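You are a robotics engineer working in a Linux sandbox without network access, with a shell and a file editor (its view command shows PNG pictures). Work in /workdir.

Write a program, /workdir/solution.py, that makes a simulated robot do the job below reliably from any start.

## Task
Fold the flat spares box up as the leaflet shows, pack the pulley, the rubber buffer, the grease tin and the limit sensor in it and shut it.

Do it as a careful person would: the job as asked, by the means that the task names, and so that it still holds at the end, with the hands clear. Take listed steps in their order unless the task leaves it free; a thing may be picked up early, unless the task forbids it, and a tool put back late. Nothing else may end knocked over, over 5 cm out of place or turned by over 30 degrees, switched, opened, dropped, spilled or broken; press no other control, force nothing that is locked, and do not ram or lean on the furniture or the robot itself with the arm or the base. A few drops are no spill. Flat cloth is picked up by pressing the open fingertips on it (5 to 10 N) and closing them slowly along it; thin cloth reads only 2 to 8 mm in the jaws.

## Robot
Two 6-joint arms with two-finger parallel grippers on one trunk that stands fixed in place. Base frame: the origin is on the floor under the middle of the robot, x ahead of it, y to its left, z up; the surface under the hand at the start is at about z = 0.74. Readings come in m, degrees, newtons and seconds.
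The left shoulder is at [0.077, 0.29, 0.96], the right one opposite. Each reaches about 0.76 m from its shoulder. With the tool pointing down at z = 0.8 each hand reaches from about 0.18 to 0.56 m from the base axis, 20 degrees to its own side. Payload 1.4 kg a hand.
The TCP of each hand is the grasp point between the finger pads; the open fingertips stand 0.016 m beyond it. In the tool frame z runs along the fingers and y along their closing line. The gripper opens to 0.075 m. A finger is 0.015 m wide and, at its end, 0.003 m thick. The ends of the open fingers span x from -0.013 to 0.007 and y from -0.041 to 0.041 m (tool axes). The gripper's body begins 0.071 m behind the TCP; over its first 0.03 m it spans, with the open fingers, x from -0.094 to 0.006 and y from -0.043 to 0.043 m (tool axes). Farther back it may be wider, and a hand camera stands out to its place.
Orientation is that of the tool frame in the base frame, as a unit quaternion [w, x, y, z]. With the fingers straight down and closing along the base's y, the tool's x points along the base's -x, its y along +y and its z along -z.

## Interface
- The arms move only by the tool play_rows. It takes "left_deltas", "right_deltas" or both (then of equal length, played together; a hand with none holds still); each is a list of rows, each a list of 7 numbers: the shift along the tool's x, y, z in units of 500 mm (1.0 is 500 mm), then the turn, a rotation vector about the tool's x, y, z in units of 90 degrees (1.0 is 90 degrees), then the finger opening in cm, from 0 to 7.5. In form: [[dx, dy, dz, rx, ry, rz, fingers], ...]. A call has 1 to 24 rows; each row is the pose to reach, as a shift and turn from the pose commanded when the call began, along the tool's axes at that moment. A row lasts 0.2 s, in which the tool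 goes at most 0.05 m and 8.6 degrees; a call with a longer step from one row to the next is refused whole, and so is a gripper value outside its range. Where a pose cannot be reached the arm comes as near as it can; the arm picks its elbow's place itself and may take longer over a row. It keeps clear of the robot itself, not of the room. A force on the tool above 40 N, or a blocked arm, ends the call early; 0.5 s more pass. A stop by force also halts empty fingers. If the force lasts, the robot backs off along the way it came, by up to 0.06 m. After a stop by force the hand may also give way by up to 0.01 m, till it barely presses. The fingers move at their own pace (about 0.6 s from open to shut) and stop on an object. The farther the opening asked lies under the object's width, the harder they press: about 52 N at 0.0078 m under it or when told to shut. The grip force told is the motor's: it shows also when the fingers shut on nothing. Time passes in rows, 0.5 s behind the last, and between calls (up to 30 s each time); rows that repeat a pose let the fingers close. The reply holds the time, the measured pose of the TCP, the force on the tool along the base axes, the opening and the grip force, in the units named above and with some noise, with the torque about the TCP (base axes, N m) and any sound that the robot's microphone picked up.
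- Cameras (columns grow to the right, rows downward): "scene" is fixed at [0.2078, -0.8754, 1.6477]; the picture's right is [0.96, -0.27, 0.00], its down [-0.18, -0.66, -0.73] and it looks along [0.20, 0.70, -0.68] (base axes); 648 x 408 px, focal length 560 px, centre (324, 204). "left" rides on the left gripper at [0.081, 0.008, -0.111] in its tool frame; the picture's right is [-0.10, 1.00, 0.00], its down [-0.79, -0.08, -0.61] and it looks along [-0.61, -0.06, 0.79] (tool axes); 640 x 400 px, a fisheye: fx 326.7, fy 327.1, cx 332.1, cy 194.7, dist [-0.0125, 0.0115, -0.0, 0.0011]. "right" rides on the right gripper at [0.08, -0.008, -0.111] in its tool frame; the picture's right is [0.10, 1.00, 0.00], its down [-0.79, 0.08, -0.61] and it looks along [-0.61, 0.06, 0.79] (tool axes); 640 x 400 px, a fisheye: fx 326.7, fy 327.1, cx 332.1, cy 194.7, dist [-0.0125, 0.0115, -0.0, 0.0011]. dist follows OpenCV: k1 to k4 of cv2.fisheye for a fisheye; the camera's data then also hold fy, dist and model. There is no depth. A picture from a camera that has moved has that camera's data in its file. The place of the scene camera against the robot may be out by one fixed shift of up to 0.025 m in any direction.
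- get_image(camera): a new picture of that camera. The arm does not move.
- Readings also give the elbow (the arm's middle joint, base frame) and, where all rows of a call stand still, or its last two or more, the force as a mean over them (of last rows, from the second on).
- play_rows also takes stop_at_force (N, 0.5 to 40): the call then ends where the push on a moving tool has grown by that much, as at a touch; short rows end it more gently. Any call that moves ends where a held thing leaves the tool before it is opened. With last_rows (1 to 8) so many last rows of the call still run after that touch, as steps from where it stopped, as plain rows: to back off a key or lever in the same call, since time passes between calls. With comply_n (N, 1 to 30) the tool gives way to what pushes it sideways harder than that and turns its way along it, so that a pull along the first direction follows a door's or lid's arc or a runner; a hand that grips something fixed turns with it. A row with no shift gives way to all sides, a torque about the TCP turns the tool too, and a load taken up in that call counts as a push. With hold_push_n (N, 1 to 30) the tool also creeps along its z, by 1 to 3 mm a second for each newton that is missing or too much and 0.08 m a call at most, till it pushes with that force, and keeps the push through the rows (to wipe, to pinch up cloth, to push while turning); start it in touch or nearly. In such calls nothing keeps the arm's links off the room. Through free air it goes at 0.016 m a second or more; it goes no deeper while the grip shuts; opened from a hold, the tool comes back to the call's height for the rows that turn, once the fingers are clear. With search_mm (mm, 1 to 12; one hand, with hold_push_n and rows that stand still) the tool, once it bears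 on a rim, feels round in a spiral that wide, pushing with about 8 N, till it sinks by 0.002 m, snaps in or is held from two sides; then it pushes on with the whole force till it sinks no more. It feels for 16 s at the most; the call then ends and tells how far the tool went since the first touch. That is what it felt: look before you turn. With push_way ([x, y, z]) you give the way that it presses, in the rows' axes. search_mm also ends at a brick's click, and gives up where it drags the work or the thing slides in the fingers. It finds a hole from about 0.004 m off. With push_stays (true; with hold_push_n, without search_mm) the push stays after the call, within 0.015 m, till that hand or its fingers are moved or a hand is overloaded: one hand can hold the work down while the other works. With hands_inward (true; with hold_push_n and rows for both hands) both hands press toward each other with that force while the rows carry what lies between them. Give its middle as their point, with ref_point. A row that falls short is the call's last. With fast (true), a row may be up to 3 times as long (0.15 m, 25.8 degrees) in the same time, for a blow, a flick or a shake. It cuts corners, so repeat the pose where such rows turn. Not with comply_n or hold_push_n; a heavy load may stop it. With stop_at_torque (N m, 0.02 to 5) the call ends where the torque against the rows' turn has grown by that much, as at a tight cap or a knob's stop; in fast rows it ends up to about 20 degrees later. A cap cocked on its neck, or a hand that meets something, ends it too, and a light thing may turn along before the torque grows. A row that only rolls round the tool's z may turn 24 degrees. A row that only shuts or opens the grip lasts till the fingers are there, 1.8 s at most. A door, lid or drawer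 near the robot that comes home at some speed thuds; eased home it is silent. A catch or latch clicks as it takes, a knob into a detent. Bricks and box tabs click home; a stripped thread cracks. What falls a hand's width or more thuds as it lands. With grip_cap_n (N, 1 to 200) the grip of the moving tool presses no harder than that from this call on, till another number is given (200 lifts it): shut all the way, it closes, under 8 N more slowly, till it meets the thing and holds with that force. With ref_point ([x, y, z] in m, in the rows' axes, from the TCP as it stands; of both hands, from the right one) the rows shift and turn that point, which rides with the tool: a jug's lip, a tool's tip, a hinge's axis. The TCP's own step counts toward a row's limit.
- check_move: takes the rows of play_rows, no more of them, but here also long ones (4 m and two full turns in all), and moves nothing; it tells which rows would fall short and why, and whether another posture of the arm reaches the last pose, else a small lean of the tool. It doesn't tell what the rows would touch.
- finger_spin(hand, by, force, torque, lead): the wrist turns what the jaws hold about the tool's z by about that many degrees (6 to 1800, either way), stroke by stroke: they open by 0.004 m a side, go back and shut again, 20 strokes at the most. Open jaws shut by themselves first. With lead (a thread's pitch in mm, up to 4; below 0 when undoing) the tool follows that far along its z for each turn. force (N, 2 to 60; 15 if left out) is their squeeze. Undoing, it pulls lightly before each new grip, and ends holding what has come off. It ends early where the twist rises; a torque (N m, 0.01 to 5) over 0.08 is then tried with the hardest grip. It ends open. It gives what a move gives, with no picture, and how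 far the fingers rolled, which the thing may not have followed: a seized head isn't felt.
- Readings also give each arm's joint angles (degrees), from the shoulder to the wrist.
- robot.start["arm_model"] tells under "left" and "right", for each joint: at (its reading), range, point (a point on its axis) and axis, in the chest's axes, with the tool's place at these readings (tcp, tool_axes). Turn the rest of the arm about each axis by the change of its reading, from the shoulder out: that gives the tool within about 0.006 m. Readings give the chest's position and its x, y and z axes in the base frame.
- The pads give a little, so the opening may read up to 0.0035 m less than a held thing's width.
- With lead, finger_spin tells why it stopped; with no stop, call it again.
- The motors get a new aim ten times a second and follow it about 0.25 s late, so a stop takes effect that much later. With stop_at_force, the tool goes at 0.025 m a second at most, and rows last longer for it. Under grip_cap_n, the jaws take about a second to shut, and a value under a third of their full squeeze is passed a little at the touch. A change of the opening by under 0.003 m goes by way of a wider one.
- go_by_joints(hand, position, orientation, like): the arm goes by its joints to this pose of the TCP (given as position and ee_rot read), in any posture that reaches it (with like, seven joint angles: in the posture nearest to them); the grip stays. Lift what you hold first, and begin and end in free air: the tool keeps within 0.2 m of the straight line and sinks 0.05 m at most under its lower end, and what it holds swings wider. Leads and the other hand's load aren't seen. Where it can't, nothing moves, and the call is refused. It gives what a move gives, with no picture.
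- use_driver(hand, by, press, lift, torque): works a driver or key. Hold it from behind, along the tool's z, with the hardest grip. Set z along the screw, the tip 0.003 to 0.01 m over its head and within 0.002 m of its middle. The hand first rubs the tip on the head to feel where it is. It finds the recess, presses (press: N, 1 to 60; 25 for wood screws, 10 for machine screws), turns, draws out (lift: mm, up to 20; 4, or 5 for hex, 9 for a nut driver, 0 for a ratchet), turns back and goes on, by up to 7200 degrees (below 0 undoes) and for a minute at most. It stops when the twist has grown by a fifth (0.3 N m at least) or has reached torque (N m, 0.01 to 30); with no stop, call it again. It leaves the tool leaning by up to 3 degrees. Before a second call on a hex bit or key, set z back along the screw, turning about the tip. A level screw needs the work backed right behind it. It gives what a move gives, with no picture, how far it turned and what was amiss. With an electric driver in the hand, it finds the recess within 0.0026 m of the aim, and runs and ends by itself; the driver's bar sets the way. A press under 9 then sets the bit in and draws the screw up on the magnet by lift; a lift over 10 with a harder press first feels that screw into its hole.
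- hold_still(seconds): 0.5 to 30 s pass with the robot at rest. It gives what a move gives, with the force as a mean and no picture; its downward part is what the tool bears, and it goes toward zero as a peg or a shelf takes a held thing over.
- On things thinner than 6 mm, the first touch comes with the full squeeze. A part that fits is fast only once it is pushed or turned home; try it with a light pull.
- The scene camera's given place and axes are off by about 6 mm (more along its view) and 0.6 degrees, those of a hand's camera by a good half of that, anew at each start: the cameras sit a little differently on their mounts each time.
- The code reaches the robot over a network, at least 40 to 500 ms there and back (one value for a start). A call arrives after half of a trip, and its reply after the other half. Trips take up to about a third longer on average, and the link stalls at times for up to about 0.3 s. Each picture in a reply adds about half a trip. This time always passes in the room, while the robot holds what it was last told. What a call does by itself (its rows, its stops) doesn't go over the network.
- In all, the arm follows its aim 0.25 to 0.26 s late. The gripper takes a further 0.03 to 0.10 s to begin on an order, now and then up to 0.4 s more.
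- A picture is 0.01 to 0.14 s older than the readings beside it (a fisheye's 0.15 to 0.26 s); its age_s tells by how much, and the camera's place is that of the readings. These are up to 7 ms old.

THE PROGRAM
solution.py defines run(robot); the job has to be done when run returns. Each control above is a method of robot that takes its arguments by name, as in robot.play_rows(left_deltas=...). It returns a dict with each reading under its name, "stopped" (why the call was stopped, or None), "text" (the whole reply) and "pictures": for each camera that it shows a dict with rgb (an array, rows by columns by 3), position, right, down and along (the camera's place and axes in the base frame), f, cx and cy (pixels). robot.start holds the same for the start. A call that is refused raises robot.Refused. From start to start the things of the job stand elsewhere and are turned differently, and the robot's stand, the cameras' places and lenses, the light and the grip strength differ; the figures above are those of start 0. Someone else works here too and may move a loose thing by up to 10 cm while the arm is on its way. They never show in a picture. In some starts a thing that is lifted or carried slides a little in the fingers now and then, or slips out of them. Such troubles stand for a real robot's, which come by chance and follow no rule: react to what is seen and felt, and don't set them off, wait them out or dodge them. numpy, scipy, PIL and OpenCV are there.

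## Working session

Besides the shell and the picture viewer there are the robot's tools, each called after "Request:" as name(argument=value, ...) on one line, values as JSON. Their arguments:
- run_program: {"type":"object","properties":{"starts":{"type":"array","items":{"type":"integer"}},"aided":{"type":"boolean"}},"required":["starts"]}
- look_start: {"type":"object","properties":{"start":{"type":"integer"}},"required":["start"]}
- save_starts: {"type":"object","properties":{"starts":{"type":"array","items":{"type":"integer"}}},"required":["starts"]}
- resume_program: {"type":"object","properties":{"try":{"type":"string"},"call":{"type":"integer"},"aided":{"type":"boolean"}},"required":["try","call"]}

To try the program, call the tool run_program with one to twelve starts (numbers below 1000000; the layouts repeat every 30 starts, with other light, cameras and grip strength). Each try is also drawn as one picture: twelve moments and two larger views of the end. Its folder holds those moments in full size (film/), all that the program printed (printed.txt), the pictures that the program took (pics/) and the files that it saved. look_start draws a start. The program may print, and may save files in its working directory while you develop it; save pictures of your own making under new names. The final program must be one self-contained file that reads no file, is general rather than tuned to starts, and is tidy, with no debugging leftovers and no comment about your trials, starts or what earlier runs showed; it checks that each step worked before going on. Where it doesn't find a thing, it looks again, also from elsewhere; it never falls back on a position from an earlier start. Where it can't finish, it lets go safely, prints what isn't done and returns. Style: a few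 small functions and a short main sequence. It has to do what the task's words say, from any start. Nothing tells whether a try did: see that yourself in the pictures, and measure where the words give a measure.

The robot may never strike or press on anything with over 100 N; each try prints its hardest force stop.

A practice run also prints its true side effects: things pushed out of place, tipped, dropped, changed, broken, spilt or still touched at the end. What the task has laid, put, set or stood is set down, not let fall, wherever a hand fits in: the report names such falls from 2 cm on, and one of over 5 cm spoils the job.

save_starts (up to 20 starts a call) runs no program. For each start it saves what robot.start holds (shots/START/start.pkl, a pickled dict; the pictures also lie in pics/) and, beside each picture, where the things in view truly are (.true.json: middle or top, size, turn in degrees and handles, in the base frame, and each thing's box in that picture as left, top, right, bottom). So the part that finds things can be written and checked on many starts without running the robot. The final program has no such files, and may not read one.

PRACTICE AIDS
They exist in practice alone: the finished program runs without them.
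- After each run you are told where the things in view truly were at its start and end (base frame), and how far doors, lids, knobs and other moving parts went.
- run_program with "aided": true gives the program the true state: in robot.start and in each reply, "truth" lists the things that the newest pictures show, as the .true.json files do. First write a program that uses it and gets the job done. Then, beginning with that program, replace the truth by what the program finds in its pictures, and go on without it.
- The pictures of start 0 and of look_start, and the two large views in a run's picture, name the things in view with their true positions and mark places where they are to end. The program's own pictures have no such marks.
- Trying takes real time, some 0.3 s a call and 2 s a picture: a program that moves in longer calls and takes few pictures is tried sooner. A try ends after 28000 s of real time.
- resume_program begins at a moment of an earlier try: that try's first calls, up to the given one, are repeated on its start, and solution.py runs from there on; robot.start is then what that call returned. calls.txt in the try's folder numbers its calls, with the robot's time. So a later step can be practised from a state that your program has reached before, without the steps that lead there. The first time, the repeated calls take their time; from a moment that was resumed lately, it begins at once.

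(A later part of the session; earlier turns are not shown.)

View /workdir/v/a.png

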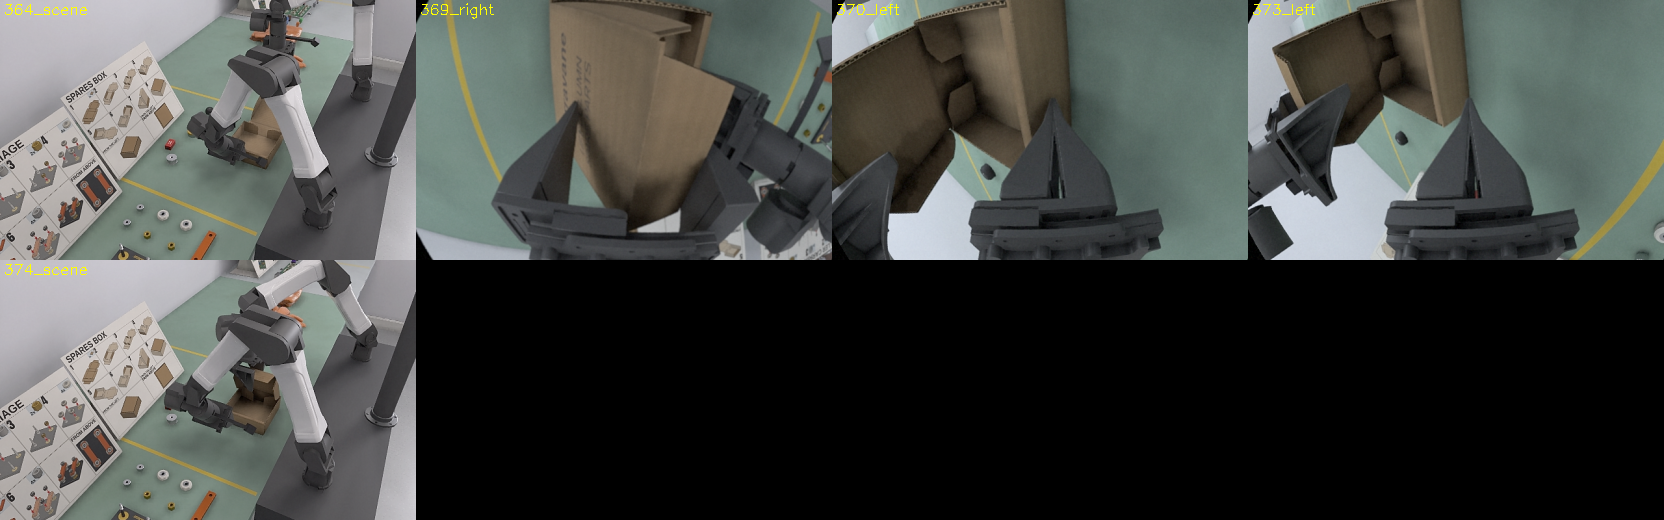

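```bash
cd /workdir; ls; wc -l core.py dev.py coll.py seq.py solution.py; cat core.py
```

```text
__pycache__
cal.pkl
cal0.npy
coll.py
core.py
dev.py
exp.py
fit0.py
fit1.py
fit2.py
fit3.py
fit4.py
fit5.py
fit6.py
geo.py
lay.py
lib.py
mont.py
mounts.pkl
old
pics
runs
seq.py
sh2.sh
shots
show.sh
solution.py
start0
stiff.py
tips0.py
tips1.py
util.py
v
views.pkl
views2.pkl
  267 core.py
   67 dev.py
   29 coll.py
  204 seq.py
   20 solution.py
  587 total
import re
from collections import namedtuple
import numpy as np
import cv2
from scipy.spatial.transform import Rotation

inv = np.linalg.inv
norm = np.linalg.norm


# ---------------------------------------------------------------- geometry

def pose(p=(0, 0, 0), R=None):
    T = np.eye(4)
    T[:3, 3] = p
    if R is not None:
        T[:3, :3] = R
    return T


def shift(x=0., y=0., z=0.):
    return pose((x, y, z))


def rotation(v):
    return cv2.Rodrigues(np.asarray(v, float))[0]


def rotvec(R):
    return Rotation.from_matrix(R).as_rotvec()


def rx(degrees):
    return pose(R=rotation([np.radians(degrees), 0, 0]))


def ry(degrees):
    return pose(R=rotation([0, np.radians(degrees), 0]))


def rz(degrees):
    return pose(R=rotation([0, 0, np.radians(degrees)]))


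def cos(degrees):
    return np.cos(np.radians(degrees))


def sin(degrees):
    return np.sin(np.radians(degrees))


def nudge(v):
    return pose(v[:3], rotation(v[3:]))


def apply(T, points):
    return np.asarray(points, float) @ T[:3, :3].T + T[:3, 3]


def between(A, B, s):
    turn = rotvec(A[:3, :3].T @ B[:3, :3])
    return pose(A[:3, 3] + s * (B[:3, 3] - A[:3, 3]), A[:3, :3] @ rotation(s * turn))


def steps(A, B, length, degrees):
    turn = np.degrees(norm(rotvec(A[:3, :3].T @ B[:3, :3])))
    return max(1, int(np.ceil(max(norm(A[:3, 3] - B[:3, 3]) / length, turn / degrees))))


DOWN = np.diag([-1., 1, -1, 1])
TIP = shift(z=.016)
TABLE = .74


# ---------------------------------------------------------------- the arms

STIFFNESS = np.array([250, 300, 300, 40, 12, 10.])    # N m / rad, of the joints' control
FLEX = np.array([0, .0006, .0005, .011, .014, 0])     # rad / N m, that the motors don't read
JOINTS = [0, 1, 3, 4, 5, 6]

# Where the fingertips are to be, the finger opening, the force they are to exert, the least number of rows to take.
Way = namedtuple('Way', 'tip grip force rows', defaults=(0., np.zeros(3), 1))


class Arm:
    """Kinematics of one arm, with its errors: joint offsets, place of its foot, seat of its camera."""

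    def __init__(self, name, start):
        model, chest = start['arm_model'][name], np.array([0, 0, .96])
        self.name = name
        self.zero = np.radians(model['at'])[JOINTS]
        self.limits = np.radians(model['range'])[JOINTS]
        self.points = np.array(model['point'])[JOINTS] + chest
        self.axes = np.array(model['axis'])[JOINTS]
        self.axes /= norm(self.axes, axis=1)[:, None]
        u, _, v = np.linalg.svd(np.array(model['tool_axes']).T)
        self.tool = pose(model['tcp'] + chest, u @ v)
        self.errors = np.r_[np.zeros(18), FLEX]
        self.q, self.miss, self.in_step = self.zero, 0, True
        self.read(start)
        self.commanded = self.reading
        self.way = Way(self.tip(), self.width)

    def read(self, reply):
        w, x, y, z = reply[self.name + '_ee_rot']
        self.reading = pose(reply[self.name + '_position'], Rotation.from_quat([x, y, z, w]).as_matrix())
        self.q = self.solve(self.reading, np.radians(reply[self.name + '_joint angles'])[JOINTS])[0]
        self.width = reply[self.name + '_grip_width']
        self.force = np.array(reply.get(self.name + '_mean force', reply[self.name + '_force']))

    def chain(self, q):
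        """The tool's pose and Jacobian, and a point on each joint's axis."""
        T, points, axes = np.eye(4), np.zeros((6, 3)), np.zeros((6, 3))
        for i in range(6):
            points[i], axes[i] = apply(T, self.points[i]), T[:3, :3] @ self.axes[i]
            R = rotation(self.axes[i] * (q[i] - self.zero[i]))
            T = T @ pose(self.points[i] - R @ self.points[i], R)
        T = T @ self.tool
        return T, np.vstack([np.cross(axes, T[:3, 3] - points).T, axes.T]), points

    def solve(self, goal, q):
        weights = np.array([1, 1, 1, .2, .2, .2])
        for _ in range(60):
            T, J, _ = self.chain(q)
            miss = weights * np.r_[goal[:3, 3] - T[:3, 3], rotvec(goal[:3, :3] @ T[:3, :3].T)]
            if norm(miss) < 2e-5:
                break
            J = J * weights[:, None]
            step = np.linalg.solve(J.T @ J + 1e-4 * np.eye(6), J.T @ miss)
            q = np.clip(q + step * min(1, .4 / abs(step).max()), self.limits[:, 0], self.limits[:, 1])
        return q, norm(miss)

    def gravity(self, q):
        T, J, p = self.chain(q)
        masses = [(1, (p[1] + p[2]) / 2, 1.47), (2, (p[2] + p[3]) / 2, .98), (3, (p[3] + p[4]) / 2, .47),
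                  (4, p[5], .4), (5, apply(T, [-.04, 0, -.09]), .7)]
        torque = np.zeros(6)
        for last, place, mass in masses:
            moments = np.cross(place - p[:last + 1], [0, 0, -9.81 * mass])
            torque[:last + 1] += (J[3:].T[:last + 1] * moments).sum(1)
        return torque

    def foot(self, errors):
        return pose(self.points[0]) @ nudge(errors[6:12]) @ pose(-self.points[0])

    def tip(self):
        """Where the unloaded fingertips truly are."""
        q = self.q + self.errors[:6] + self.errors[18:] * self.gravity(self.q)
        return self.foot(self.errors) @ self.chain(q)[0] @ TIP

    def command(self, way, q):
        """The pose to command so that the fingertips get to the way point and push with its force."""
        q, miss = self.solve(inv(self.foot(self.errors)) @ way.tip @ inv(TIP), q)
        T, J, _ = self.chain(q)
        torque = J.T @ np.r_[way.force, np.cross(T[:3, :3] @ TIP[:3, 3], way.force)]
        lead = torque * (1 / STIFFNESS + FLEX) - self.errors[:6] - self.errors[18:] * self.gravity(q)
        self.miss = max(self.miss, miss)
        return self.chain(np.clip(q + lead, self.limits[:, 0] + .02, self.limits[:, 1] - .02))[0], q

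    def delta(self, T, grip):
        D = inv(self.commanded) @ T
        return np.r_[D[:3, 3] / .5, rotvec(D[:3, :3]) / (np.pi / 2), np.clip(grip * 100, 0, 7.5)].tolist()

    def rows(self, ways, speed):
        """The way points as poses to command, one for each row, with their finger openings."""
        rows, last, before, q = [], self.way, self.commanded, self.q
        for way in ways:
            n = max(way.rows, steps(last.tip, way.tip, speed * .2, 8))
            for s in np.arange(1, n + 1) / n:
                force = (1 - s) * np.asarray(last.force) + s * np.asarray(way.force)
                T, q = self.command(Way(between(last.tip, way.tip, s), 0, force), q)
                m = steps(before, T, .048, 8.4)
                rows += [(between(before, T, (k + 1) / m), (1 - s) * last.grip + s * way.grip) for k in range(m)]
                before = T
            last = way
        self.way = last
        return rows


class Body:
    """Both arms."""

    def __init__(self, robot):
        self.robot, self.reply = robot, robot.start
        self.left, self.right = Arm('left', robot.start), Arm('right', robot.start)

    def move(self, plans, speed=.2, settle=0, **options):
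        """Takes the arms through their way points together. Tells whether they got to the end."""
        paths = {arm: arm.rows(ways, speed) for arm, ways in plans.items()}
        length = max(map(len, paths.values())) + settle
        done = shortfalls = 0
        while done < length:
            parts = {arm: (path + path[-1:] * length)[done:min(done + 24, length)] for arm, path in paths.items()}
            deltas = {arm.name + '_deltas': [arm.delta(*row) for row in part] for arm, part in parts.items()}
            self.note(self.robot.play_rows(**deltas, **options))
            short = re.search(r'out of reach[^:]*: row (\d+)', self.reply['text'])
            played = int(short[1]) if short else min(24, length - done)
            done, shortfalls = done + played, shortfalls + bool(short)
            for arm, part in parts.items():
                arm.commanded = part[played - 1][0]
                arm.in_step &= arm.name + ' hand out of reach' not in self.reply['text']
            if self.reply['stopped'] or shortfalls > 2:
                for arm in paths:
                    arm.commanded, arm.way, arm.in_step = arm.reading, Way(arm.tip(), arm.way.grip), False
                return False
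        return True

    def hover(self, arm, ways, **options):
        """A move that ends in free air. Rows are relative, so after a shortfall the pose is given once in full."""
        self.move({arm: ways}, settle=1, **options)
        if not arm.in_step:
            T, q = arm.command(ways[-1], arm.q)
            x, y, z, w = Rotation.from_matrix(T[:3, :3]).as_quat()
            try:
                self.note(self.robot.go_by_joints(hand=arm.name, position=T[:3, 3].tolist(), orientation=[w, x, y, z],
                                                  like=np.insert(np.degrees(q), 2, 0).tolist()))
            except self.robot.Refused:
                return
            arm.commanded, arm.way, arm.in_step = T, ways[-1], True

    def note(self, reply):
        self.reply = reply
        self.left.read(reply)
        self.right.read(reply)


# ---------------------------------------------------------------- the box

CARD = .0026

# In the flat blank's frame: x across it, y toward the front wall. name: parent, middle of the crease, heading, length.
PANELS = {
    'far side': ('base', (.0715, 0), 0, .0472),
    'near side': ('base', (-.0715, 0), 180, .0472),
    'far front ear': ('far side', (.0955, .0732), 90, .0606),
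    'near front ear': ('near side', (-.0955, .0732), 90, .0606),
    'far back ear': ('far side', (.0955, -.0732), -90, .0545),
    'near back ear': ('near side', (-.0955, -.0732), -90, .0545),
    'front wall': ('base', (0, .0765), 90, .0471),
    'wall top': ('front wall', (0, .1236), 90, .0069),
    'inner wall': ('wall top', (0, .1305), 90, .0458),
    'back wall': ('base', (0, -.0765), -90, .0471),
    'lid': ('back wall', (0, -.1236), -90, .143),
    'flap': ('lid', (0, -.2666), -90, .0385),
    'far wing': ('lid', (.067, -.1953), 0, .0392),
    'near wing': ('lid', (-.067, -.1953), 180, .0392),
}
CREASES = {name: shift(*at, CARD / 2) @ rz(heading - 90) for name, (_, at, heading, _) in PANELS.items()}


def folded(angles):
    """For each panel, the motion that takes it from the flat blank to where these angles put it."""
    motions = {'base': np.eye(4)}
    for name, (parent, *_) in PANELS.items():
        motions[name] = motions[parent] @ CREASES[name] @ rx(angles[name]) @ inv(CREASES[name])
    return motions


class Box:
    def __init__(self):
        self.pose = np.eye(4)
        self.angles = dict.fromkeys(PANELS, 0.)

    def crease(self, name):
        """A frame with x along the crease, y along the panel when unfolded and z the way it folds."""
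        return self.pose @ folded(self.angles)[PANELS[name][0]] @ CREASES[name]
```

```bash
cd /workdir; cat seq.py
```

```text
from dev import *
HOME=shift(.35,.03,TABLE)
Z=np.array([0,0,1.])
def up(way,dz): return Way(shift(z=dz)@way.tip,way.grip)
def upright(T,height):
    "the same place and heading with the fingers straight down, at this height over the table"
    v=np.cross(T[:3,2],-Z); a=np.arcsin(min(1,norm(v)))
    return pose((T[0,3],T[1,3],TABLE+height),rotation(v/(norm(v)+1e-9)*a)@T[:3,:3])
def lift_off(b,arms,dz=.06):
    b.move({a:[Way(a.way.tip,a.way.grip,rows=2),up(a.way,dz)] for a in arms})
def go(b,arm,way,height=.08,**kw):
    "over everything to a way point"
    T=arm.way.tip; ways=[]
    if norm((T-way.tip)[:2,3])>.04:
        if T[2,3]<TABLE+height-.005: ways.append(Way(pose((*T[:2,3],TABLE+height),T[:3,:3]),arm.way.grip))
        if way.tip[2,3]<TABLE+height-.005: ways.append(Way(pose((*way.tip[:2,3],TABLE+height),way.tip[:3,:3]),way.grip))
    b.hover(arm,ways+[way],**kw)
def park(b,arm):
    s=1 if arm is b.left else -1
    go(b,arm,Way(shift(.32,s*.24,.86)@DOWN,arm.way.grip))
def drag(b):
    box=b.box; spots={b.left:(0,.10,CARD),b.right:(0,-.15,CARD)}
    def tip(T,a): return pose(apply(T,spots[a]))@DOWN
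    b.move({a:[Way(shift(z=.04)@tip(box.pose,a))] for a in spots},settle=1)
    b.move({a:[Way(shift(z=-.001)@tip(box.pose,a)),Way(tip(box.pose,a),0,-13*Z,2)] for a in spots},speed=.06,settle=1)
    F={a:-13*Z for a in spots}
    b.move({a:[Way(tip(between(box.pose,HOME,s),a),0,F[a],2) for s in np.linspace(0,1,6)[1:]] for a in spots},speed=1,settle=1)
    for i in range(3):
        for a in spots: F[a]=F[a]+400*(tip(HOME,a)-a.tip())[:3,3]*[1,1,0]
        b.move({a:[Way(tip(HOME,a),0,F[a],2)] for a in spots},settle=1)
    b.move({a:[Way(pose(a.tip()[:3,3]*[1,1,0]+(TABLE+CARD)*Z)@DOWN,0,-5*Z,2)] for a in spots})
    lift_off(b,spots); b.look(); b.say('dragged')
def hold(b,arm,place,lean,force=20):
    T=b.box.pose@shift(*place,CARD)@lean@DOWN
    go(b,arm,Way(T@shift(z=-.07)))
    b.move({arm:[Way(T@shift(z=-.02))]})
    b.move({arm:[Way(shift(z=-.001)@T),Way(shift(z=-.001)@T),Way(T,0,-force*Z,3)]},speed=.06,settle=1); b.look(); b.say('hold',arm)
def unhold(b,arm):
    T=arm.way.tip
    b.move({arm:[Way(T,rows=2),Way(T@shift(z=-.07))]})
def brace(holder,ways,share=.7):
    "the holder's way points that push back against these"
    w=holder.way
    return [Way(w.tip,w.grip,w.force*Z-share*k.force*[1,1,0],k.rows) for k in ways]
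def both(b,arm,ways,**kw):
    other=b.left if arm is b.right else b.right
    return b.move({arm:ways,other:brace(other,ways)},**kw)
def moment(angle,width): return width*np.interp(angle,[0,20,90,150],[0,.65,.8,.95])
def pry(b,arm,name,along,turn,lead=5.5,roll=0,cap=10,press=17,top=30,gap=.008,inside=.020):
    H=b.box.crease(name)@shift(x=along); L=PANELS[name][3]
    w=min(.075,L+gap+inside)
    def way(z=0,force=0,grip=w,rows=1):
        return Way(H@shift(0,L+gap,-CARD/2+z)@rx(-lead)@shift(y=-w/2)@ry(roll)@rz(turn)@DOWN,grip,-force*Z,rows)
    go(b,arm,way(.03),grip_cap_n=cap)
    b.move({arm:[way(0),way(0,press,rows=2)]},speed=.06,settle=1)
    b.move({arm:[way(0,press,0)]},settle=2)
    w=arm.width; now=inv(H)@arm.tip(); tag=f'pry {name} lead {lead:.1f} w-L={1000*(w-L):.1f} y={1000*(now[1,3]+w/2-L):.1f} tilt={np.degrees(np.arcsin(-now[1,2])):.1f} Fz={arm.force[2]:.0f}'
    excess=w-L
    if -.008<excess<.012:
        pivot=H@shift(0,L-w-.001,CARD/2); start=H@shift(0,L-w/2,0)@rx(-np.degrees(CARD/w))@ry(roll)@rz(turn)@DOWN
        b.move({arm:[Way(pivot@rx(a)@inv(pivot)@start,0,-(press-4)*Z) for a in np.linspace(0,top,6)[1:]]},settle=1)
    b.say(tag+f' then w-L={1000*(arm.width-L):.1f}')
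    T=arm.way.tip; w=min(.075,arm.width+.014)
    b.move({arm:[Way(T,w,arm.way.force*.7),Way(T,w,rows=2),Way(H@shift(0,L/2,.05)@ry(roll)@rz(turn)@DOWN,w)]},grip_cap_n=200); b.look()
    return excess
def sweep(b,arm,name,along,turn,roll=0,top=168,width=.146,w=.055,trace=False):
    H=b.box.crease(name)@shift(x=along); L=PANELS[name][3]; a0=b.box.angles[name]
    bite=np.clip(L*sin(a0),.003,.011)
    def at(y,z,lead,F=(0,0,0),rows=1): return Way(H@shift(0,y,z)@rx(-lead)@shift(y=-w/2)@ry(roll)@rz(turn)@DOWN,w,H[:3,:3]@F,rows)
    def way(a,back=0,dz=0,push=1):
        radial=np.array([0,cos(a),sin(a)]); tangent=np.array([0,-sin(a),cos(a)])
        F=tangent*moment(a,width)/L*np.clip((a-a0)/15,0,1)-radial*np.interp(a,[20,50,80],[6,4,0])
        return at(L*cos(a)+.0013*sin(a)+back,L*sin(a)-np.interp(a,[a0,60],[bite,.012])+dz,np.interp(a,[60,120],[8,3]),F*push)
    b.hover(arm,[way(a0,.007,.035,0)])
    both(b,arm,[way(a0,.007,-.001,0),way(a0,0,-.001,0),way(a0,0,-.001)._replace(rows=2)],speed=.06,settle=1); b.say('in',arm)
    if trace:
        for a in np.linspace(a0,90,11)[1:]: both(b,arm,[way(a)],settle=1); b.say(f'{a:.0f}',arm)
    else: both(b,arm,[way(a) for a in np.linspace(a0,90,11)[1:]],settle=1); b.say('90',arm)
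    y,z=-.6*L,.52*L; push=moment(140,width)/L*.9
    ways=[at(-.3*L,.66*L,4,(0,-push*1.3,-1),2)]
    for i in range(3):
        both(b,arm,ways+[at(y,z,3,(0,-push,-3),2)],settle=1); ways=[]
        lag=apply(inv(H)@arm.tip(),(0,0,0))[1]+w/2-y; b.say(f'over {lag*1000:.0f}',arm)
        push+=np.clip(300*lag,-3,3)
        if lag<.004: break
    both(b,arm,[at(y,z,3,(0,-push,-3),2),at(y,-y*np.tan(np.radians(180-top))+.0013,3,(0,-push*.6,-9),4)],settle=2); b.say('top',arm)
    both(b,arm,[at(y,z,3,rows=3),at(0,.7*L,5,rows=2),at(.012,L+.02,5)]); b.look(); b.say('off')
def lift_edge(b,arm,name,along,turn,lead=4.4,**kw):
    for i in range(6):
        if b.box.angles[name]+(b.box.angles['wall top'] if name=='inner wall' else 0)>(11 if name=='inner wall' else 7.5): return True
        lead+=np.clip(160*(pry(b,arm,name,along,turn,lead,**kw)+.0025),-2,2)
def raise_panel(b,arm,name,along,turn,top=168,roll=0,width=.146,w=.055,**kw):
    for i in range(2):
        if b.box.angles[name]<60 and lift_edge(b,arm,name,along,turn,roll=roll,**kw): sweep(b,arm,name,along,turn,top=top,roll=roll,width=width,w=w)
def ear(b,arm,name,top=135):
    assert b.box.angles[PANELS[name][0]]>60
    sx=1 if 'far' in name else -1; sy=1 if 'front' in name else -1
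    P=b.box.pose; side=PANELS[name][0]; a0=b.box.angles[side]
    R=P[:3,:3]@(rx(-10*sy)@rz(20*sy)@DOWN)[:3,:3]
    r=.036
    def way(a,back=0,dz=0,push=1):
        H=P@folded({**b.box.angles,side:np.interp(a,[30,110],[a0,88])})[side]@CREASES[name]
        p=apply(H@rx(a),(sx*.002,r,-.0013-.005-back)); n=(H@rx(a))[:3,2]
        return Way(pose(p+dz*Z,R),0,n*push*np.clip(a/20,0,1))
    go(b,arm,way(0,.018,.05,0))
    b.move({arm:[way(0,.018,0,0)]+[way(a) for a in np.linspace(0,top,11)]},speed=.1,settle=2); b.say('ear top',arm)
    b.move({arm:[way(a,push=0) for a in np.linspace(top,90,4)[1:]]+[way(90,.004,.05,0)]},speed=.1); b.look(); b.say('off')

def wall_edge(f,d):
    C=rx(f)@shift(y=.0471)@rx(d/2)@shift(y=.0069)@rx(d/2)
    return apply(C,(0,.0458,-.0013)),C[:3,2]
def raise_wall(b,arm,w=.025):
    H=b.box.crease('front wall'); d0=b.box.angles['wall top']+b.box.angles['inner wall']; f0=b.box.angles['front wall']
    bite=np.clip(wall_edge(f0,d0)[0][2],.003,.011)
    def way(f,d,back=0,dz=0,push=1):
        E,n=wall_edge(f,d); s=max(f+d,70)
        F=n*np.interp(d-d0,[0,25],[0,2.4])-np.array([0,cos(f+d),sin(f+d)])*np.interp(f+d,[40,100,130],[4,2,0])
        return Way(H@pose(E-bite*np.array([0,cos(s),sin(s)])+[0,back,dz])@rx(-np.interp(f+d,[60,150],[20,8]))@shift(y=-w/2)@DOWN,w,H[:3,:3]@F*push)
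    go(b,arm,way(f0,d0,.012,.04,0))
    both(b,arm,[way(f0,d0,.012,-.001,0),way(f0,d0,0,-.001,0),way(f0,d0,0,-.001)._replace(rows=2)],speed=.06,settle=1); b.say('in',arm)
    both(b,arm,[way(f,d) for f,d in ((f0+1,d0+8),(3,32),(5,45),(7,60),(10,75),(15,90))],speed=.1,settle=1); b.say('curl',arm)
    both(b,arm,[way(f,d) for f,d in ((25,100),(40,102),(55,100))],speed=.1,settle=1); b.say('up',arm)
    both(b,arm,[way(f,d,push=0) for f,d in ((50,80),(40,60),(30,45))]+[way(25,40,.01,.03,0)]); b.look(); b.say('off')
def pinch_side(b,arm,name,y=-.05):
    sx=1 if 'far' in name else -1
    def way(out,z,w,press=0): return Way(b.box.pose@shift(sx*(.0715+out),y,z)@ry(-2*sx)@rx(22)@rz(90)@DOWN,w,-press*Z)
    go(b,arm,way(.006,.075,.045),height=.075)
    b.move({arm:[way(.006,.022,.045)]},speed=.1,settle=1)
    b.move({arm:[way(0,.022,0)._replace(rows=3)]},settle=2,grip_cap_n=25); b.say('side',arm)
    return [way(.003,.022,.04)._replace(rows=2),way(.003,.075,.04)]
def roll_wall(b,arm,along=0):
    H=b.box.crease('front wall')@shift(x=along); d0=b.box.angles['wall top']+b.box.angles['inner wall']; f0=b.box.angles['front wall']
    def way(f,d,lean,w=None,back=0,dz=0,push=1,rows=1):
        E,n=wall_edge(f,d); s=max(f+d,75)
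        A=E-.011*np.array([0,cos(s),sin(s)])+np.array([0,np.interp(f+d,[120,180],[.003,0])+back,dz])
        if w is None: w=(.0013-A[1])/cos(lean)
        F=n*np.interp(f+d,[50,80,120,160,200,230],[0,1.2,1.5,2.8,2.8,0])*push
        return Way(H@pose(A)@rx(-lean)@shift(y=w/2)@DOWN,w,H[:3,:3]@F,rows)
    go(b,arm,way(f0,d0,25,.06,.025,.03,0))
    both(b,arm,[way(f0,d0,25,.06,.015,0,0)]+[way(f,d,25,.055) for f,d in zip(np.linspace(f0,78,5),np.linspace(d0,65,5))],speed=.08,settle=1); b.say('up',arm)
    both(b,arm,[way(82,78,24,.05,push=1.4),way(86,88,22,.045,push=2,rows=2)],speed=.06,settle=1); b.say('over',arm)
    unhold(b,b.right); b.say('free',arm)
    off=pinch_side(b,b.right,'far side'); b.move({b.right:off},grip_cap_n=200); b.say('released',arm)
    off=pinch_side(b,b.right,'near side'); b.save('held')
    b.move({arm:[way(90,d,l,rows=2) for d,l in ((95,21),(105,18),(120,13))]},speed=.06,settle=1); b.say('120',arm)
    b.move({arm:[way(90,d,l,rows=2) for d,l in ((135,8),(148,5),(160,3))]},speed=.06,settle=1); b.say('down',arm)
    k=way(90,180,0)
    b.move({arm:[k._replace(rows=3),k._replace(grip=0)]},settle=2,grip_cap_n=30); b.say('pinch',arm); b.look()
    b.move({b.right:off},grip_cap_n=200)
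    b.move({arm:[k._replace(grip=.03),Way(shift(z=.07)@k.tip,.03)]},grip_cap_n=200); b.look(); b.say('off')

def wall_way(P,z,w,rows=1): return Way(P@shift(0,.073,z)@DOWN,w,rows=rows)
def grip_wall(b,arm):
    P=b.box.pose
    go(b,arm,wall_way(P,.07,.04)); b.move({arm:[wall_way(P,.025,.04)]},settle=1); b.move({arm:[wall_way(P,.025,0)]},settle=3,grip_cap_n=25); b.say('grip',arm)
def free_wall(b,arm):
    T=arm.way.tip
    b.move({arm:[Way(T,.04,rows=3),Way(shift(z=.055)@T,.04)]},grip_cap_n=200)
def slide(b,arm,goal):
    grip_wall(b,arm)
    b.move({arm:[wall_way(goal,.025,0)]},speed=.1,settle=2); b.look(); b.say('slid',arm)
def lid_frame(f,l): return rx(f)@shift(y=.0471)@rx(l)
def lift_lid(b,arm):
    H=b.box.crease('back wall'); f0,l0=b.box.angles['back wall'],b.box.angles['lid']
    def way(f,l,tilt,w,dz=0,rows=1): return Way(H@shift(z=dz)@pose(apply(lid_frame(f,l),(0,.143,0)))@rx(tilt)@shift(z=.02)@rz(180)@DOWN,w,rows=rows)
    go(b,arm,way(f0,l0,-5,.04,.04)); b.move({arm:[way(f0,l0,-5,.04)]},settle=1); b.move({arm:[way(f0,l0,-5,0)]},settle=3,grip_cap_n=20); b.say('flap held',arm)
    b.move({arm:[way(f,l,t,0) for f,l,t in ((8,4,4),(18,8,10),(28,12,15),(38,14,18),(48,16,20),(56,18,20))]},speed=.1,settle=1); b.say('lifted',arm)
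    b.move({arm:[way(f,l,t,0) for f,l,t in ((44,14,20),(30,10,18),)]},speed=.1,settle=1)
    b.move({arm:[way(26,8,12,.06,0,3),way(26,8,12,.06,.04)]},grip_cap_n=200); b.look(); b.say('off')
def lid_way(b,f,l,tilt,w=.075,back=0,push=1,bite=.025,rows=1):
    H=b.box.crease('back wall'); C=lid_frame(f,l); s=max(f+l,90-tilt)
    p=apply(C,(0,.143,-.0013))+[0,back,0]-bite*np.array([0,cos(s),sin(s)])
    return Way(H@pose(p)@rx(-tilt)@shift(y=-w/2)@rz(180)@DOWN,w,H[:3,:3]@C[:3,2]*.8*push,rows)
def raise_lid(b,arm):
    f0,l0=b.box.angles['back wall'],b.box.angles['lid']
    k=lid_way(b,f0,l0,40,back=.016,push=0)
    b.hover(arm,[Way(k.tip@shift(z=-.07),.075),k]); b.say('under',arm)
    for part in (((f0+6,l0+2,40),(40,14,40)),((55,16,38),(70,18,35)),((82,20,32),(88,28,30))):
        b.move({arm:[lid_way(b,*k) for k in part]},speed=.1,settle=1); b.look(); b.say(str(part[-1]),arm)
def crush_ear(b,arm,name,top=174,r=.04):
    sx=1 if 'far' in name else -1
    P=b.box.pose; H=b.box.crease(name); a0=b.box.angles[name]
    R=P[:3,:3]@(rx(22)@ry(-22 if sx>0 else 0)@DOWN)[:3,:3]
    def way(a,back=0,dz=0,push=1):
        p=apply(H@rx(a),(0,r,-.0013-np.interp(a,[90,170],[.004,.008])-back)); n=(H@rx(a))[:3,2]
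        return Way(pose(p+dz*Z,R),0,n*push*np.interp(a,[a0,150,170],[0,1.2,2.5]))
    go(b,arm,way(a0,.012,.05,0))
    b.move({arm:[way(a0,.012,0,0)]+[way(a) for a in np.linspace(a0,top,9)]},speed=.1,settle=2); b.say('ear top',arm)
    b.move({arm:[way(a,push=0) for a in np.linspace(top,110,4)[1:]]+[way(110,.004,.05,0)]},speed=.1); b.look(); b.say('off')
def corner_way(b,out,w,rows=1,press=0): return Way(b.box.pose@shift(-.0715,.05,.032)@rx(-48)@shift(z=out)@rz(-90)@DOWN,w,-press*Z,rows)
def grip_corner(b,arm):
    go(b,arm,corner_way(b,.055,.035),height=.1); b.move({arm:[corner_way(b,0,.035)]},speed=.1,settle=1); b.move({arm:[corner_way(b,0,0)]},settle=3,grip_cap_n=40)
    b.move({arm:[corner_way(b,0,0,2,4)]},settle=1); b.say('corner',arm)
def free_corner(b,arm):
    T=arm.way.tip
    b.move({arm:[Way(T,.018,rows=3),Way(shift(0,.05,.025)@T,.018),Way(shift(0,.12,.05)@T,.018)]},grip_cap_n=200)
def tuck_way(H,f,l,g,D=.04,E=.025,w=None,tilt=None,press=1.5,rows=1):
    C=lid_frame(f,l); A=apply(C,(0,.143-D,-.0013)); B=apply(C@shift(y=.143)@rx(g),(0,E,-.0013))
    if tilt is None: tilt=-np.degrees(np.arctan2(A[2]-B[2],A[1]-B[1]))
    if w is None: w=norm(A-B)
    return Way(H@pose(A)@rx(-tilt)@shift(y=-w/2)@rz(180)@DOWN,w,-press*Z,rows)
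def backstop(b,arm):
    def way(out,z): return Way(b.box.pose@shift(0,.0778+out,z)@rx(-42)@DOWN,0)
    go(b,arm,way(.02,.06)); b.move({arm:[way(.015,.028),way(.002,.028)]},speed=.06,settle=1); b.say('backstop',arm)
```

```bash
cd /workdir; cat dev.py; cat coll.py; cat solution.py; cat show.sh sh2.sh mont.py
```

```text
from core import *
import coll
import pickle
from scipy.optimize import least_squares
np.set_printoptions(formatter={'float':lambda v:f'{v:.1f}'},linewidth=200)
NAMES={k:'flat spares box '+k.replace('far','left').replace('near','right').replace('wing','lid wing').replace('flap','lid flap') for k in PANELS}
SHORT={k:''.join(w[0] for w in k.split()).upper() if ' ' in k else k for k in PANELS}
SHORT.update({'front wall':'front','far wing':'Fwing','near wing':'Nwing','back wall':'back','inner wall':'inner','wall top':'top'})
def true_state(truth,box):
    th={t['name']:t for t in truth}
    for k,n in NAMES.items():
        if n in th: box.angles[k]=th[n]['now']
    seen=[k for k,n in NAMES.items() if n in th]
    if not seen: return
    free=[k for k in ('back wall','lid') if k not in seen and any(c in seen for c in ('flap','far wing','near wing')+(('lid',) if k!='lid' else ()))]
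    def state(v):
        a=dict(box.angles); a.update(zip(free,v[3:])); return shift(v[0],v[1],TABLE)@rz(v[2]),a
    x0=np.r_[box.pose[:2,3],np.degrees(np.arctan2(box.pose[1,0],box.pose[0,0])),[box.angles[k] for k in free]]
    if 'flat spares box' in th: x0[:3]=*th['flat spares box']['centre'][:2],(th['flat spares box']['yaw']+360)%360-180
    def res(v):
        P,a=state(v); m=folded(a)
        r=[apply(P@m[PANELS[k][0]],CREASES[k][:3,3])-th[NAMES[k]]['pivot'] for k in seen]
        if 'flat spares box' in th: r.append(v[:2]-th['flat spares box']['centre'][:2])
        return np.r_[np.concatenate(r),(v-x0)*1e-5]
    box.pose,box.angles=state(least_squares(res,x0,x_scale=[.01,.01,5]+[10]*len(free)).x)
class Dev(Body):
    def __init__(s,robot,st):
        super().__init__(robot); s.out=open('out.txt','w'); s.box=Box(); s.calls=0
        cal=pickle.load(open('/workdir/cal.pkl','rb'))
        for a in (s.left,s.right):
            c=cal[st,a.name]; a.errors[:]=np.r_[c['dq'],c['t'],c['r'],c['mount'],c['c']]; a.way=Way(a.tip(),a.width)
        true_state(robot.start['truth'],s.box)
        np.set_printoptions(formatter={'float':lambda v:f'{v:.1f}'},linewidth=200)
    def note(s,reply):
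        super().note(reply); s.calls+=1
        t=coll.gap(*[coll.spheres(a,a.q+a.errors[:6]+a.errors[18:]*a.gravity(a.q),a.width) for a in (s.left,s.right)])
        r=coll.gap(*[coll.spheres(a,a.q,a.width,False) for a in (s.left,s.right)])
        if min(t[0],r[0])<.025: print(f'   ~ {s.calls} gap true {t[0]*1000:.0f} {t[1]} read {r[0]*1000:.0f} {r[1]}',file=s.out)
        for l in reply['text'].split('\n'):
            if l.strip() and 'joints allow' not in l and not l.startswith(('t:','left_','right_','chest','stops so')): print('   !',s.calls,l[:200],file=s.out)
    def look(s,cam='scene'):
        r=s.robot.get_image(camera=cam); s.calls+=1; true_state(r['truth'],s.box); s.reply['truth']=r['truth']
    def say(s,tag,arm=None):
        b=Box(); b.angles=dict(s.box.angles); b.pose=s.box.pose; true_state(s.reply['truth'],b)
        th={t['name']:t for t in s.reply['truth']}
        extra=[]
        a='' if arm is None else f"{apply(inv(b.pose),arm.tip()[:3,3])*1000} w{arm.width*1000:.1f} g{s.reply[arm.name+'_grip_force']:.0f} F{arm.force}"
        ang=' '.join(f'{SHORT[k]}={v:.0f}' for k,v in b.angles.items() if abs(v)>1.5 and (NAMES[k] in th or k in ('back wall','lid')))
        tl=th.get('flat spares box',{}).get('tilt',0)
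        for m in (s.left,s.right):
            if m.miss>1e-3: extra.append(f'MISS {m.name} {m.miss:.3f}')
            m.miss=0
        print(s.calls,tag,a,ang,f"B{b.pose[:2,3]*1000} {np.degrees(np.arctan2(b.pose[1,0],b.pose[0,0])):.1f}",f't{tl}' if tl else '',*extra,file=s.out,flush=True)
    def save(s,tag):
        pickle.dump((s.left,s.right,s.box,s.calls),open(tag+'.pkl','wb')); print('SAVE',tag,s.calls,file=s.out,flush=True)
def resumed(robot,run,tag):
    s=Dev.__new__(Dev); s.robot=robot; s.reply=robot.start; s.out=open('out.txt','w')
    s.left,s.right,s.box,s.calls=pickle.load(open(f'/workdir/runs/{run}/{tag}.pkl','rb')); s.reply.setdefault('truth',[]); return s
def which(robot):
    p=[t for t in robot.start['truth'] if t['name']=='pulley'][0]['centre']
    return min(((7,(.607,.163)),(18,(.601,.005)),(26,(.55,.185))),key=lambda a:np.hypot(a[1][0]-p[0],a[1][1]-p[1]))[0]
def guarded(f):
    import traceback
    def run(robot):
        try: f(robot)
        except Exception: print(traceback.format_exc()[-400:])
    return run
from core import *
def spheres(arm,q,w,true=True):
    T,J,p=arm.chain(q); ax=J[3:].T
    S=[]
    def add(P,r,n): S.append((*P,r,n))
    for s in (1,-1):
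        for x,y,z,r in ((-.003,.002,.010,.005),(-.007,.004,-.012,.011),(-.014,.007,-.04,.017),(-.04,.004,-.058,.016)): add(apply(T,(x,s*min(w/2+y,.04),z)),r,0)
    for x in (-.079,-.044,-.009):
        for y in (-.031,0,.031): add(apply(T,(x,y,-.086)),.019,1)
    for z in (-.12,-.145,-.17): add(apply(T,(-.043,0,z)),.031,2)
    for x in (.005,.025,.045,.065): add(apply(T,(x,0,-.122)),.009,3)
    add(apply(T,(.086,0,-.118)),.02,3)
    add(p[4],.034,4); add(p[4]+.015*ax[4],.034,4); add((p[3]+p[5])/2,.036,4)
    for s in (-.012,.012): add(p[3]+s*ax[3],.036,5)
    d=p[3]-p[2]; n=np.cross(ax[2],d/norm(d)); n*=np.sign(n[2]); 
    for s in np.linspace(0,.9,8): add(p[3]-s*d+n*.06*s*1.0,.034,5)
    add(p[2],.052,6)
    for s in np.linspace(0,.9,7): add(p[1]+s*(p[2]-p[1]),.037,7)
    S=np.array(S)
    if true: S[:,:3]=apply(arm.foot(arm.errors),S[:,:3])
    return S
PART='finger body motor camera wrist forearm elbow upper'.split()
def gap(A,B):
    D=norm(A[:,None,:3]-B[None,:,:3],axis=2)-A[:,None,3]-B[None,:,3]
    i,j=np.unravel_index(D.argmin(),D.shape); return D[i,j],PART[int(A[i,4])]+'/'+PART[int(B[j,4])]
def true_q(arm,tip,q=None): return arm.solve(inv(arm.foot(arm.errors))@tip@inv(TIP),arm.q if q is None else q)
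def pair(b,L,R):
    ql,ml=true_q(b.left,L.tip); qr,mr=true_q(b.right,R.tip)
    return gap(spheres(b.left,ql,L.grip),spheres(b.right,qr,R.grip)),ml,mr
import sys; sys.path.insert(0,'/workdir')
from seq import *
@guarded
def run(robot):
    b=resumed(robot,'037_start26','lifted'); b.look()
    b.hover(b.right,[Way(shift(0,-.06,0)@b.right.way.tip,.06)])
    free_wall(b,b.left); b.look(); backstop(b,b.left); b.look()
    arm=b.right; f0,l0=b.box.angles['back wall'],b.box.angles['lid']; H=b.box.crease('back wall')
    k=lid_way(b,f0,l0,40,back=.016,push=0,bite=.035)
    b.hover(arm,[Way(k.tip@shift(z=-.07),.075),k]); b.say('under',arm)
    b.move({arm:[lid_way(b,*k,bite=.038) for k in ((f0+8,l0+2,38),(45,5,32),(60,7,25))]},speed=.1,settle=1); b.say('60',arm); b.move({arm:[lid_way(b,*k,bite=.038) for k in ((77,9,20),(88,16,18),(90,26,18))]},speed=.1,settle=1); b.say('26',arm);  b.move({arm:[lid_way(b,*k,bite=.038) for k in ((90,38,18),(90,50,15))]},speed=.1,settle=1); b.say('50',arm); b.look('right'); b.look('left')
    b.move({arm:[tuck_way(H,89,56,90,w=.075,tilt=10)]},speed=.1,settle=1); b.say('56',arm)
    b.move({b.left:[Way(shift(0,.09,.05)@b.left.way.tip,0)]}); b.look('left'); b.look(); b.say('free',arm); b.save('half')
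    assert abs(b.box.pose[1,3])<.03
    H=b.box.crease('back wall')
    b.move({arm:[tuck_way(H,88,62,90,w=.075,tilt=0),tuck_way(H,87,68,90,w=.075,tilt=-10)]},speed=.06,settle=1); b.say('68',arm); b.look('right')
    b.move({arm:[tuck_way(H,86,70,105,rows=4)]},speed=.06,settle=1); b.say('tuck',arm); b.look('right'); b.look('left')
    b.move({arm:[tuck_way(H,86,76,103,rows=2),tuck_way(H,86,82,100,rows=2)]},speed=.06,settle=1); b.say('in',arm); b.look('right'); b.look('left'); b.save('in')
    b.move({arm:[tuck_way(H,88,82,100,w=.07,tilt=0,rows=3),tuck_way(H,90,90,90,w=.07,tilt=8,press=6,rows=4)]},speed=.06,settle=2); b.say('shut',arm); b.look('right'); b.look('left')
    b.move({arm:[Way(shift(z=.04)@arm.way.tip,.07)]},speed=.04,settle=2); b.look(); b.say('off',arm); b.look('left')
#!/bin/bash
for d in /workdir/runs/$(printf %03d $1)_*; do echo "== ${d##*/}"; grep -v "${2:-xxxx}" $d/out.txt | sed 's/ B\[/ [/' | cut -c1-${3:-170}; tail -3 $d/printed.txt | cut -c1-200; done
./show.sh $1 "$2" 200 | sed 's/FS=[0-9]* \|NS=[0-9]* \|[FN]FE=[0-9]* \|front=[0-9]* \|top=[0-9]* \|inner=[0-9]* //g'
import sys,glob,cv2,numpy as np
# mont.py run cols scale [pattern ...]
run=glob.glob(f'runs/{int(sys.argv[1]):03d}_*')[0]; cols=int(sys.argv[2]); sc=float(sys.argv[3])
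fs=[f for f in sorted(glob.glob(run+'/pics/*.png')) if '/000_' not in f]
if len(sys.argv)>4:
    sel=[]
    for a in sys.argv[4:]:
        if ':' in a: sel+=fs[slice(*[int(x) if x else None for x in a.split(':')])]
        else: sel.append(fs[int(a)])
    fs=sel
ims=[]
for f in fs:
    im=cv2.imread(f)[:400,:640]
    im=(255*(im/255.)**.75).astype(np.uint8)
    im=cv2.resize(im,None,fx=sc,fy=sc,interpolation=cv2.INTER_AREA if sc<1 else cv2.INTER_CUBIC)
    cv2.putText(im,f.split('/')[-1][:-4],(3,14),0,.5,(0,255,255),1); ims.append(im)
while len(ims)%cols: ims.append(ims[0]*0)
cv2.imwrite('v/a.png',np.vstack([np.hstack(ims[i:i+cols]) for i in range(0,len(ims),cols)]))
```

```bash
cd /workdir; ls runs/039_start26 runs/039_start26/pics runs/039_start26/film; ./sh2.sh 39; python3 mont.py 39 3 0.75
```

```text
runs/039_start26:
calls.txt
film
film.png
half.pkl
out.txt
pics
printed.txt
solution.py

runs/039_start26/film:
00_575s.png
01_575s.png
02_575s.png
03_576s.png
04_576s.png
05_579s.png
06_579s.png
07_584s.png
08_584s.png
09_598s.png
10_598s.png
11_598s.png

runs/039_start26/pics:
357_scene.json
357_scene.png
358_scene.json
358_scene.png
361_scene.json
361_scene.png
364_scene.json
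364_scene.png
369_right.json
369_right.png
370_left.json
370_left.png
373_left.json
373_left.png
374_scene.json
374_scene.png
== 039_start26
303 backstop [-1.9 81.4 27.1] w0.0 g41 F[-3.9 0.8 3.0] NBE=91 back=19 flap=71 [331.4 3.4] -0.5 
305 under [-2.2 -224.6 57.0] w74.5 g0 F[0.7 0.6 1.8] back=19 flap=71 Fwing=92 Nwing=90 [331.4 3.4] -0.5 
306 60 [-2.9 -101.0 155.1] w74.5 g0 F[-1.7 -0.8 -1.4] back=64 lid=5 flap=76 Fwing=92 Nwing=90 [330.8 -1.3] 1.1 t13
307 26 [-3.5 -12.8 154.4] w75.1 g2 F[-6.6 -8.3 -0.2] back=98 lid=6 flap=75 Fwing=92 Nwing=90 [331.0 9.3] -0.5 t11
308 50 [-4.0 -3.6 123.1] w75.1 g2 F[-6.2 -13.9 0.7] back=92 lid=23 flap=75 Fwing=92 Nwing=90 [328.3 13.7] -0.5 t2
311 56 [-3.7 1.5 112.7] w75.1 g2 F[-6.4 -13.3 0.2] back=91 lid=29 flap=75 Fwing=92 Nwing=90 [328.9 13.3] 0.1 
314 free [-3.7 -6.1 114.6] w75.1 g2 F[-3.1 -5.7 4.7] back=91 lid=26 flap=76 Fwing=92 Nwing=90 [330.4 32.3] -0.4 
SAVE half 314
           ^^^^^^^^^^^^^^^^^^^^^^^^
AssertionError
```

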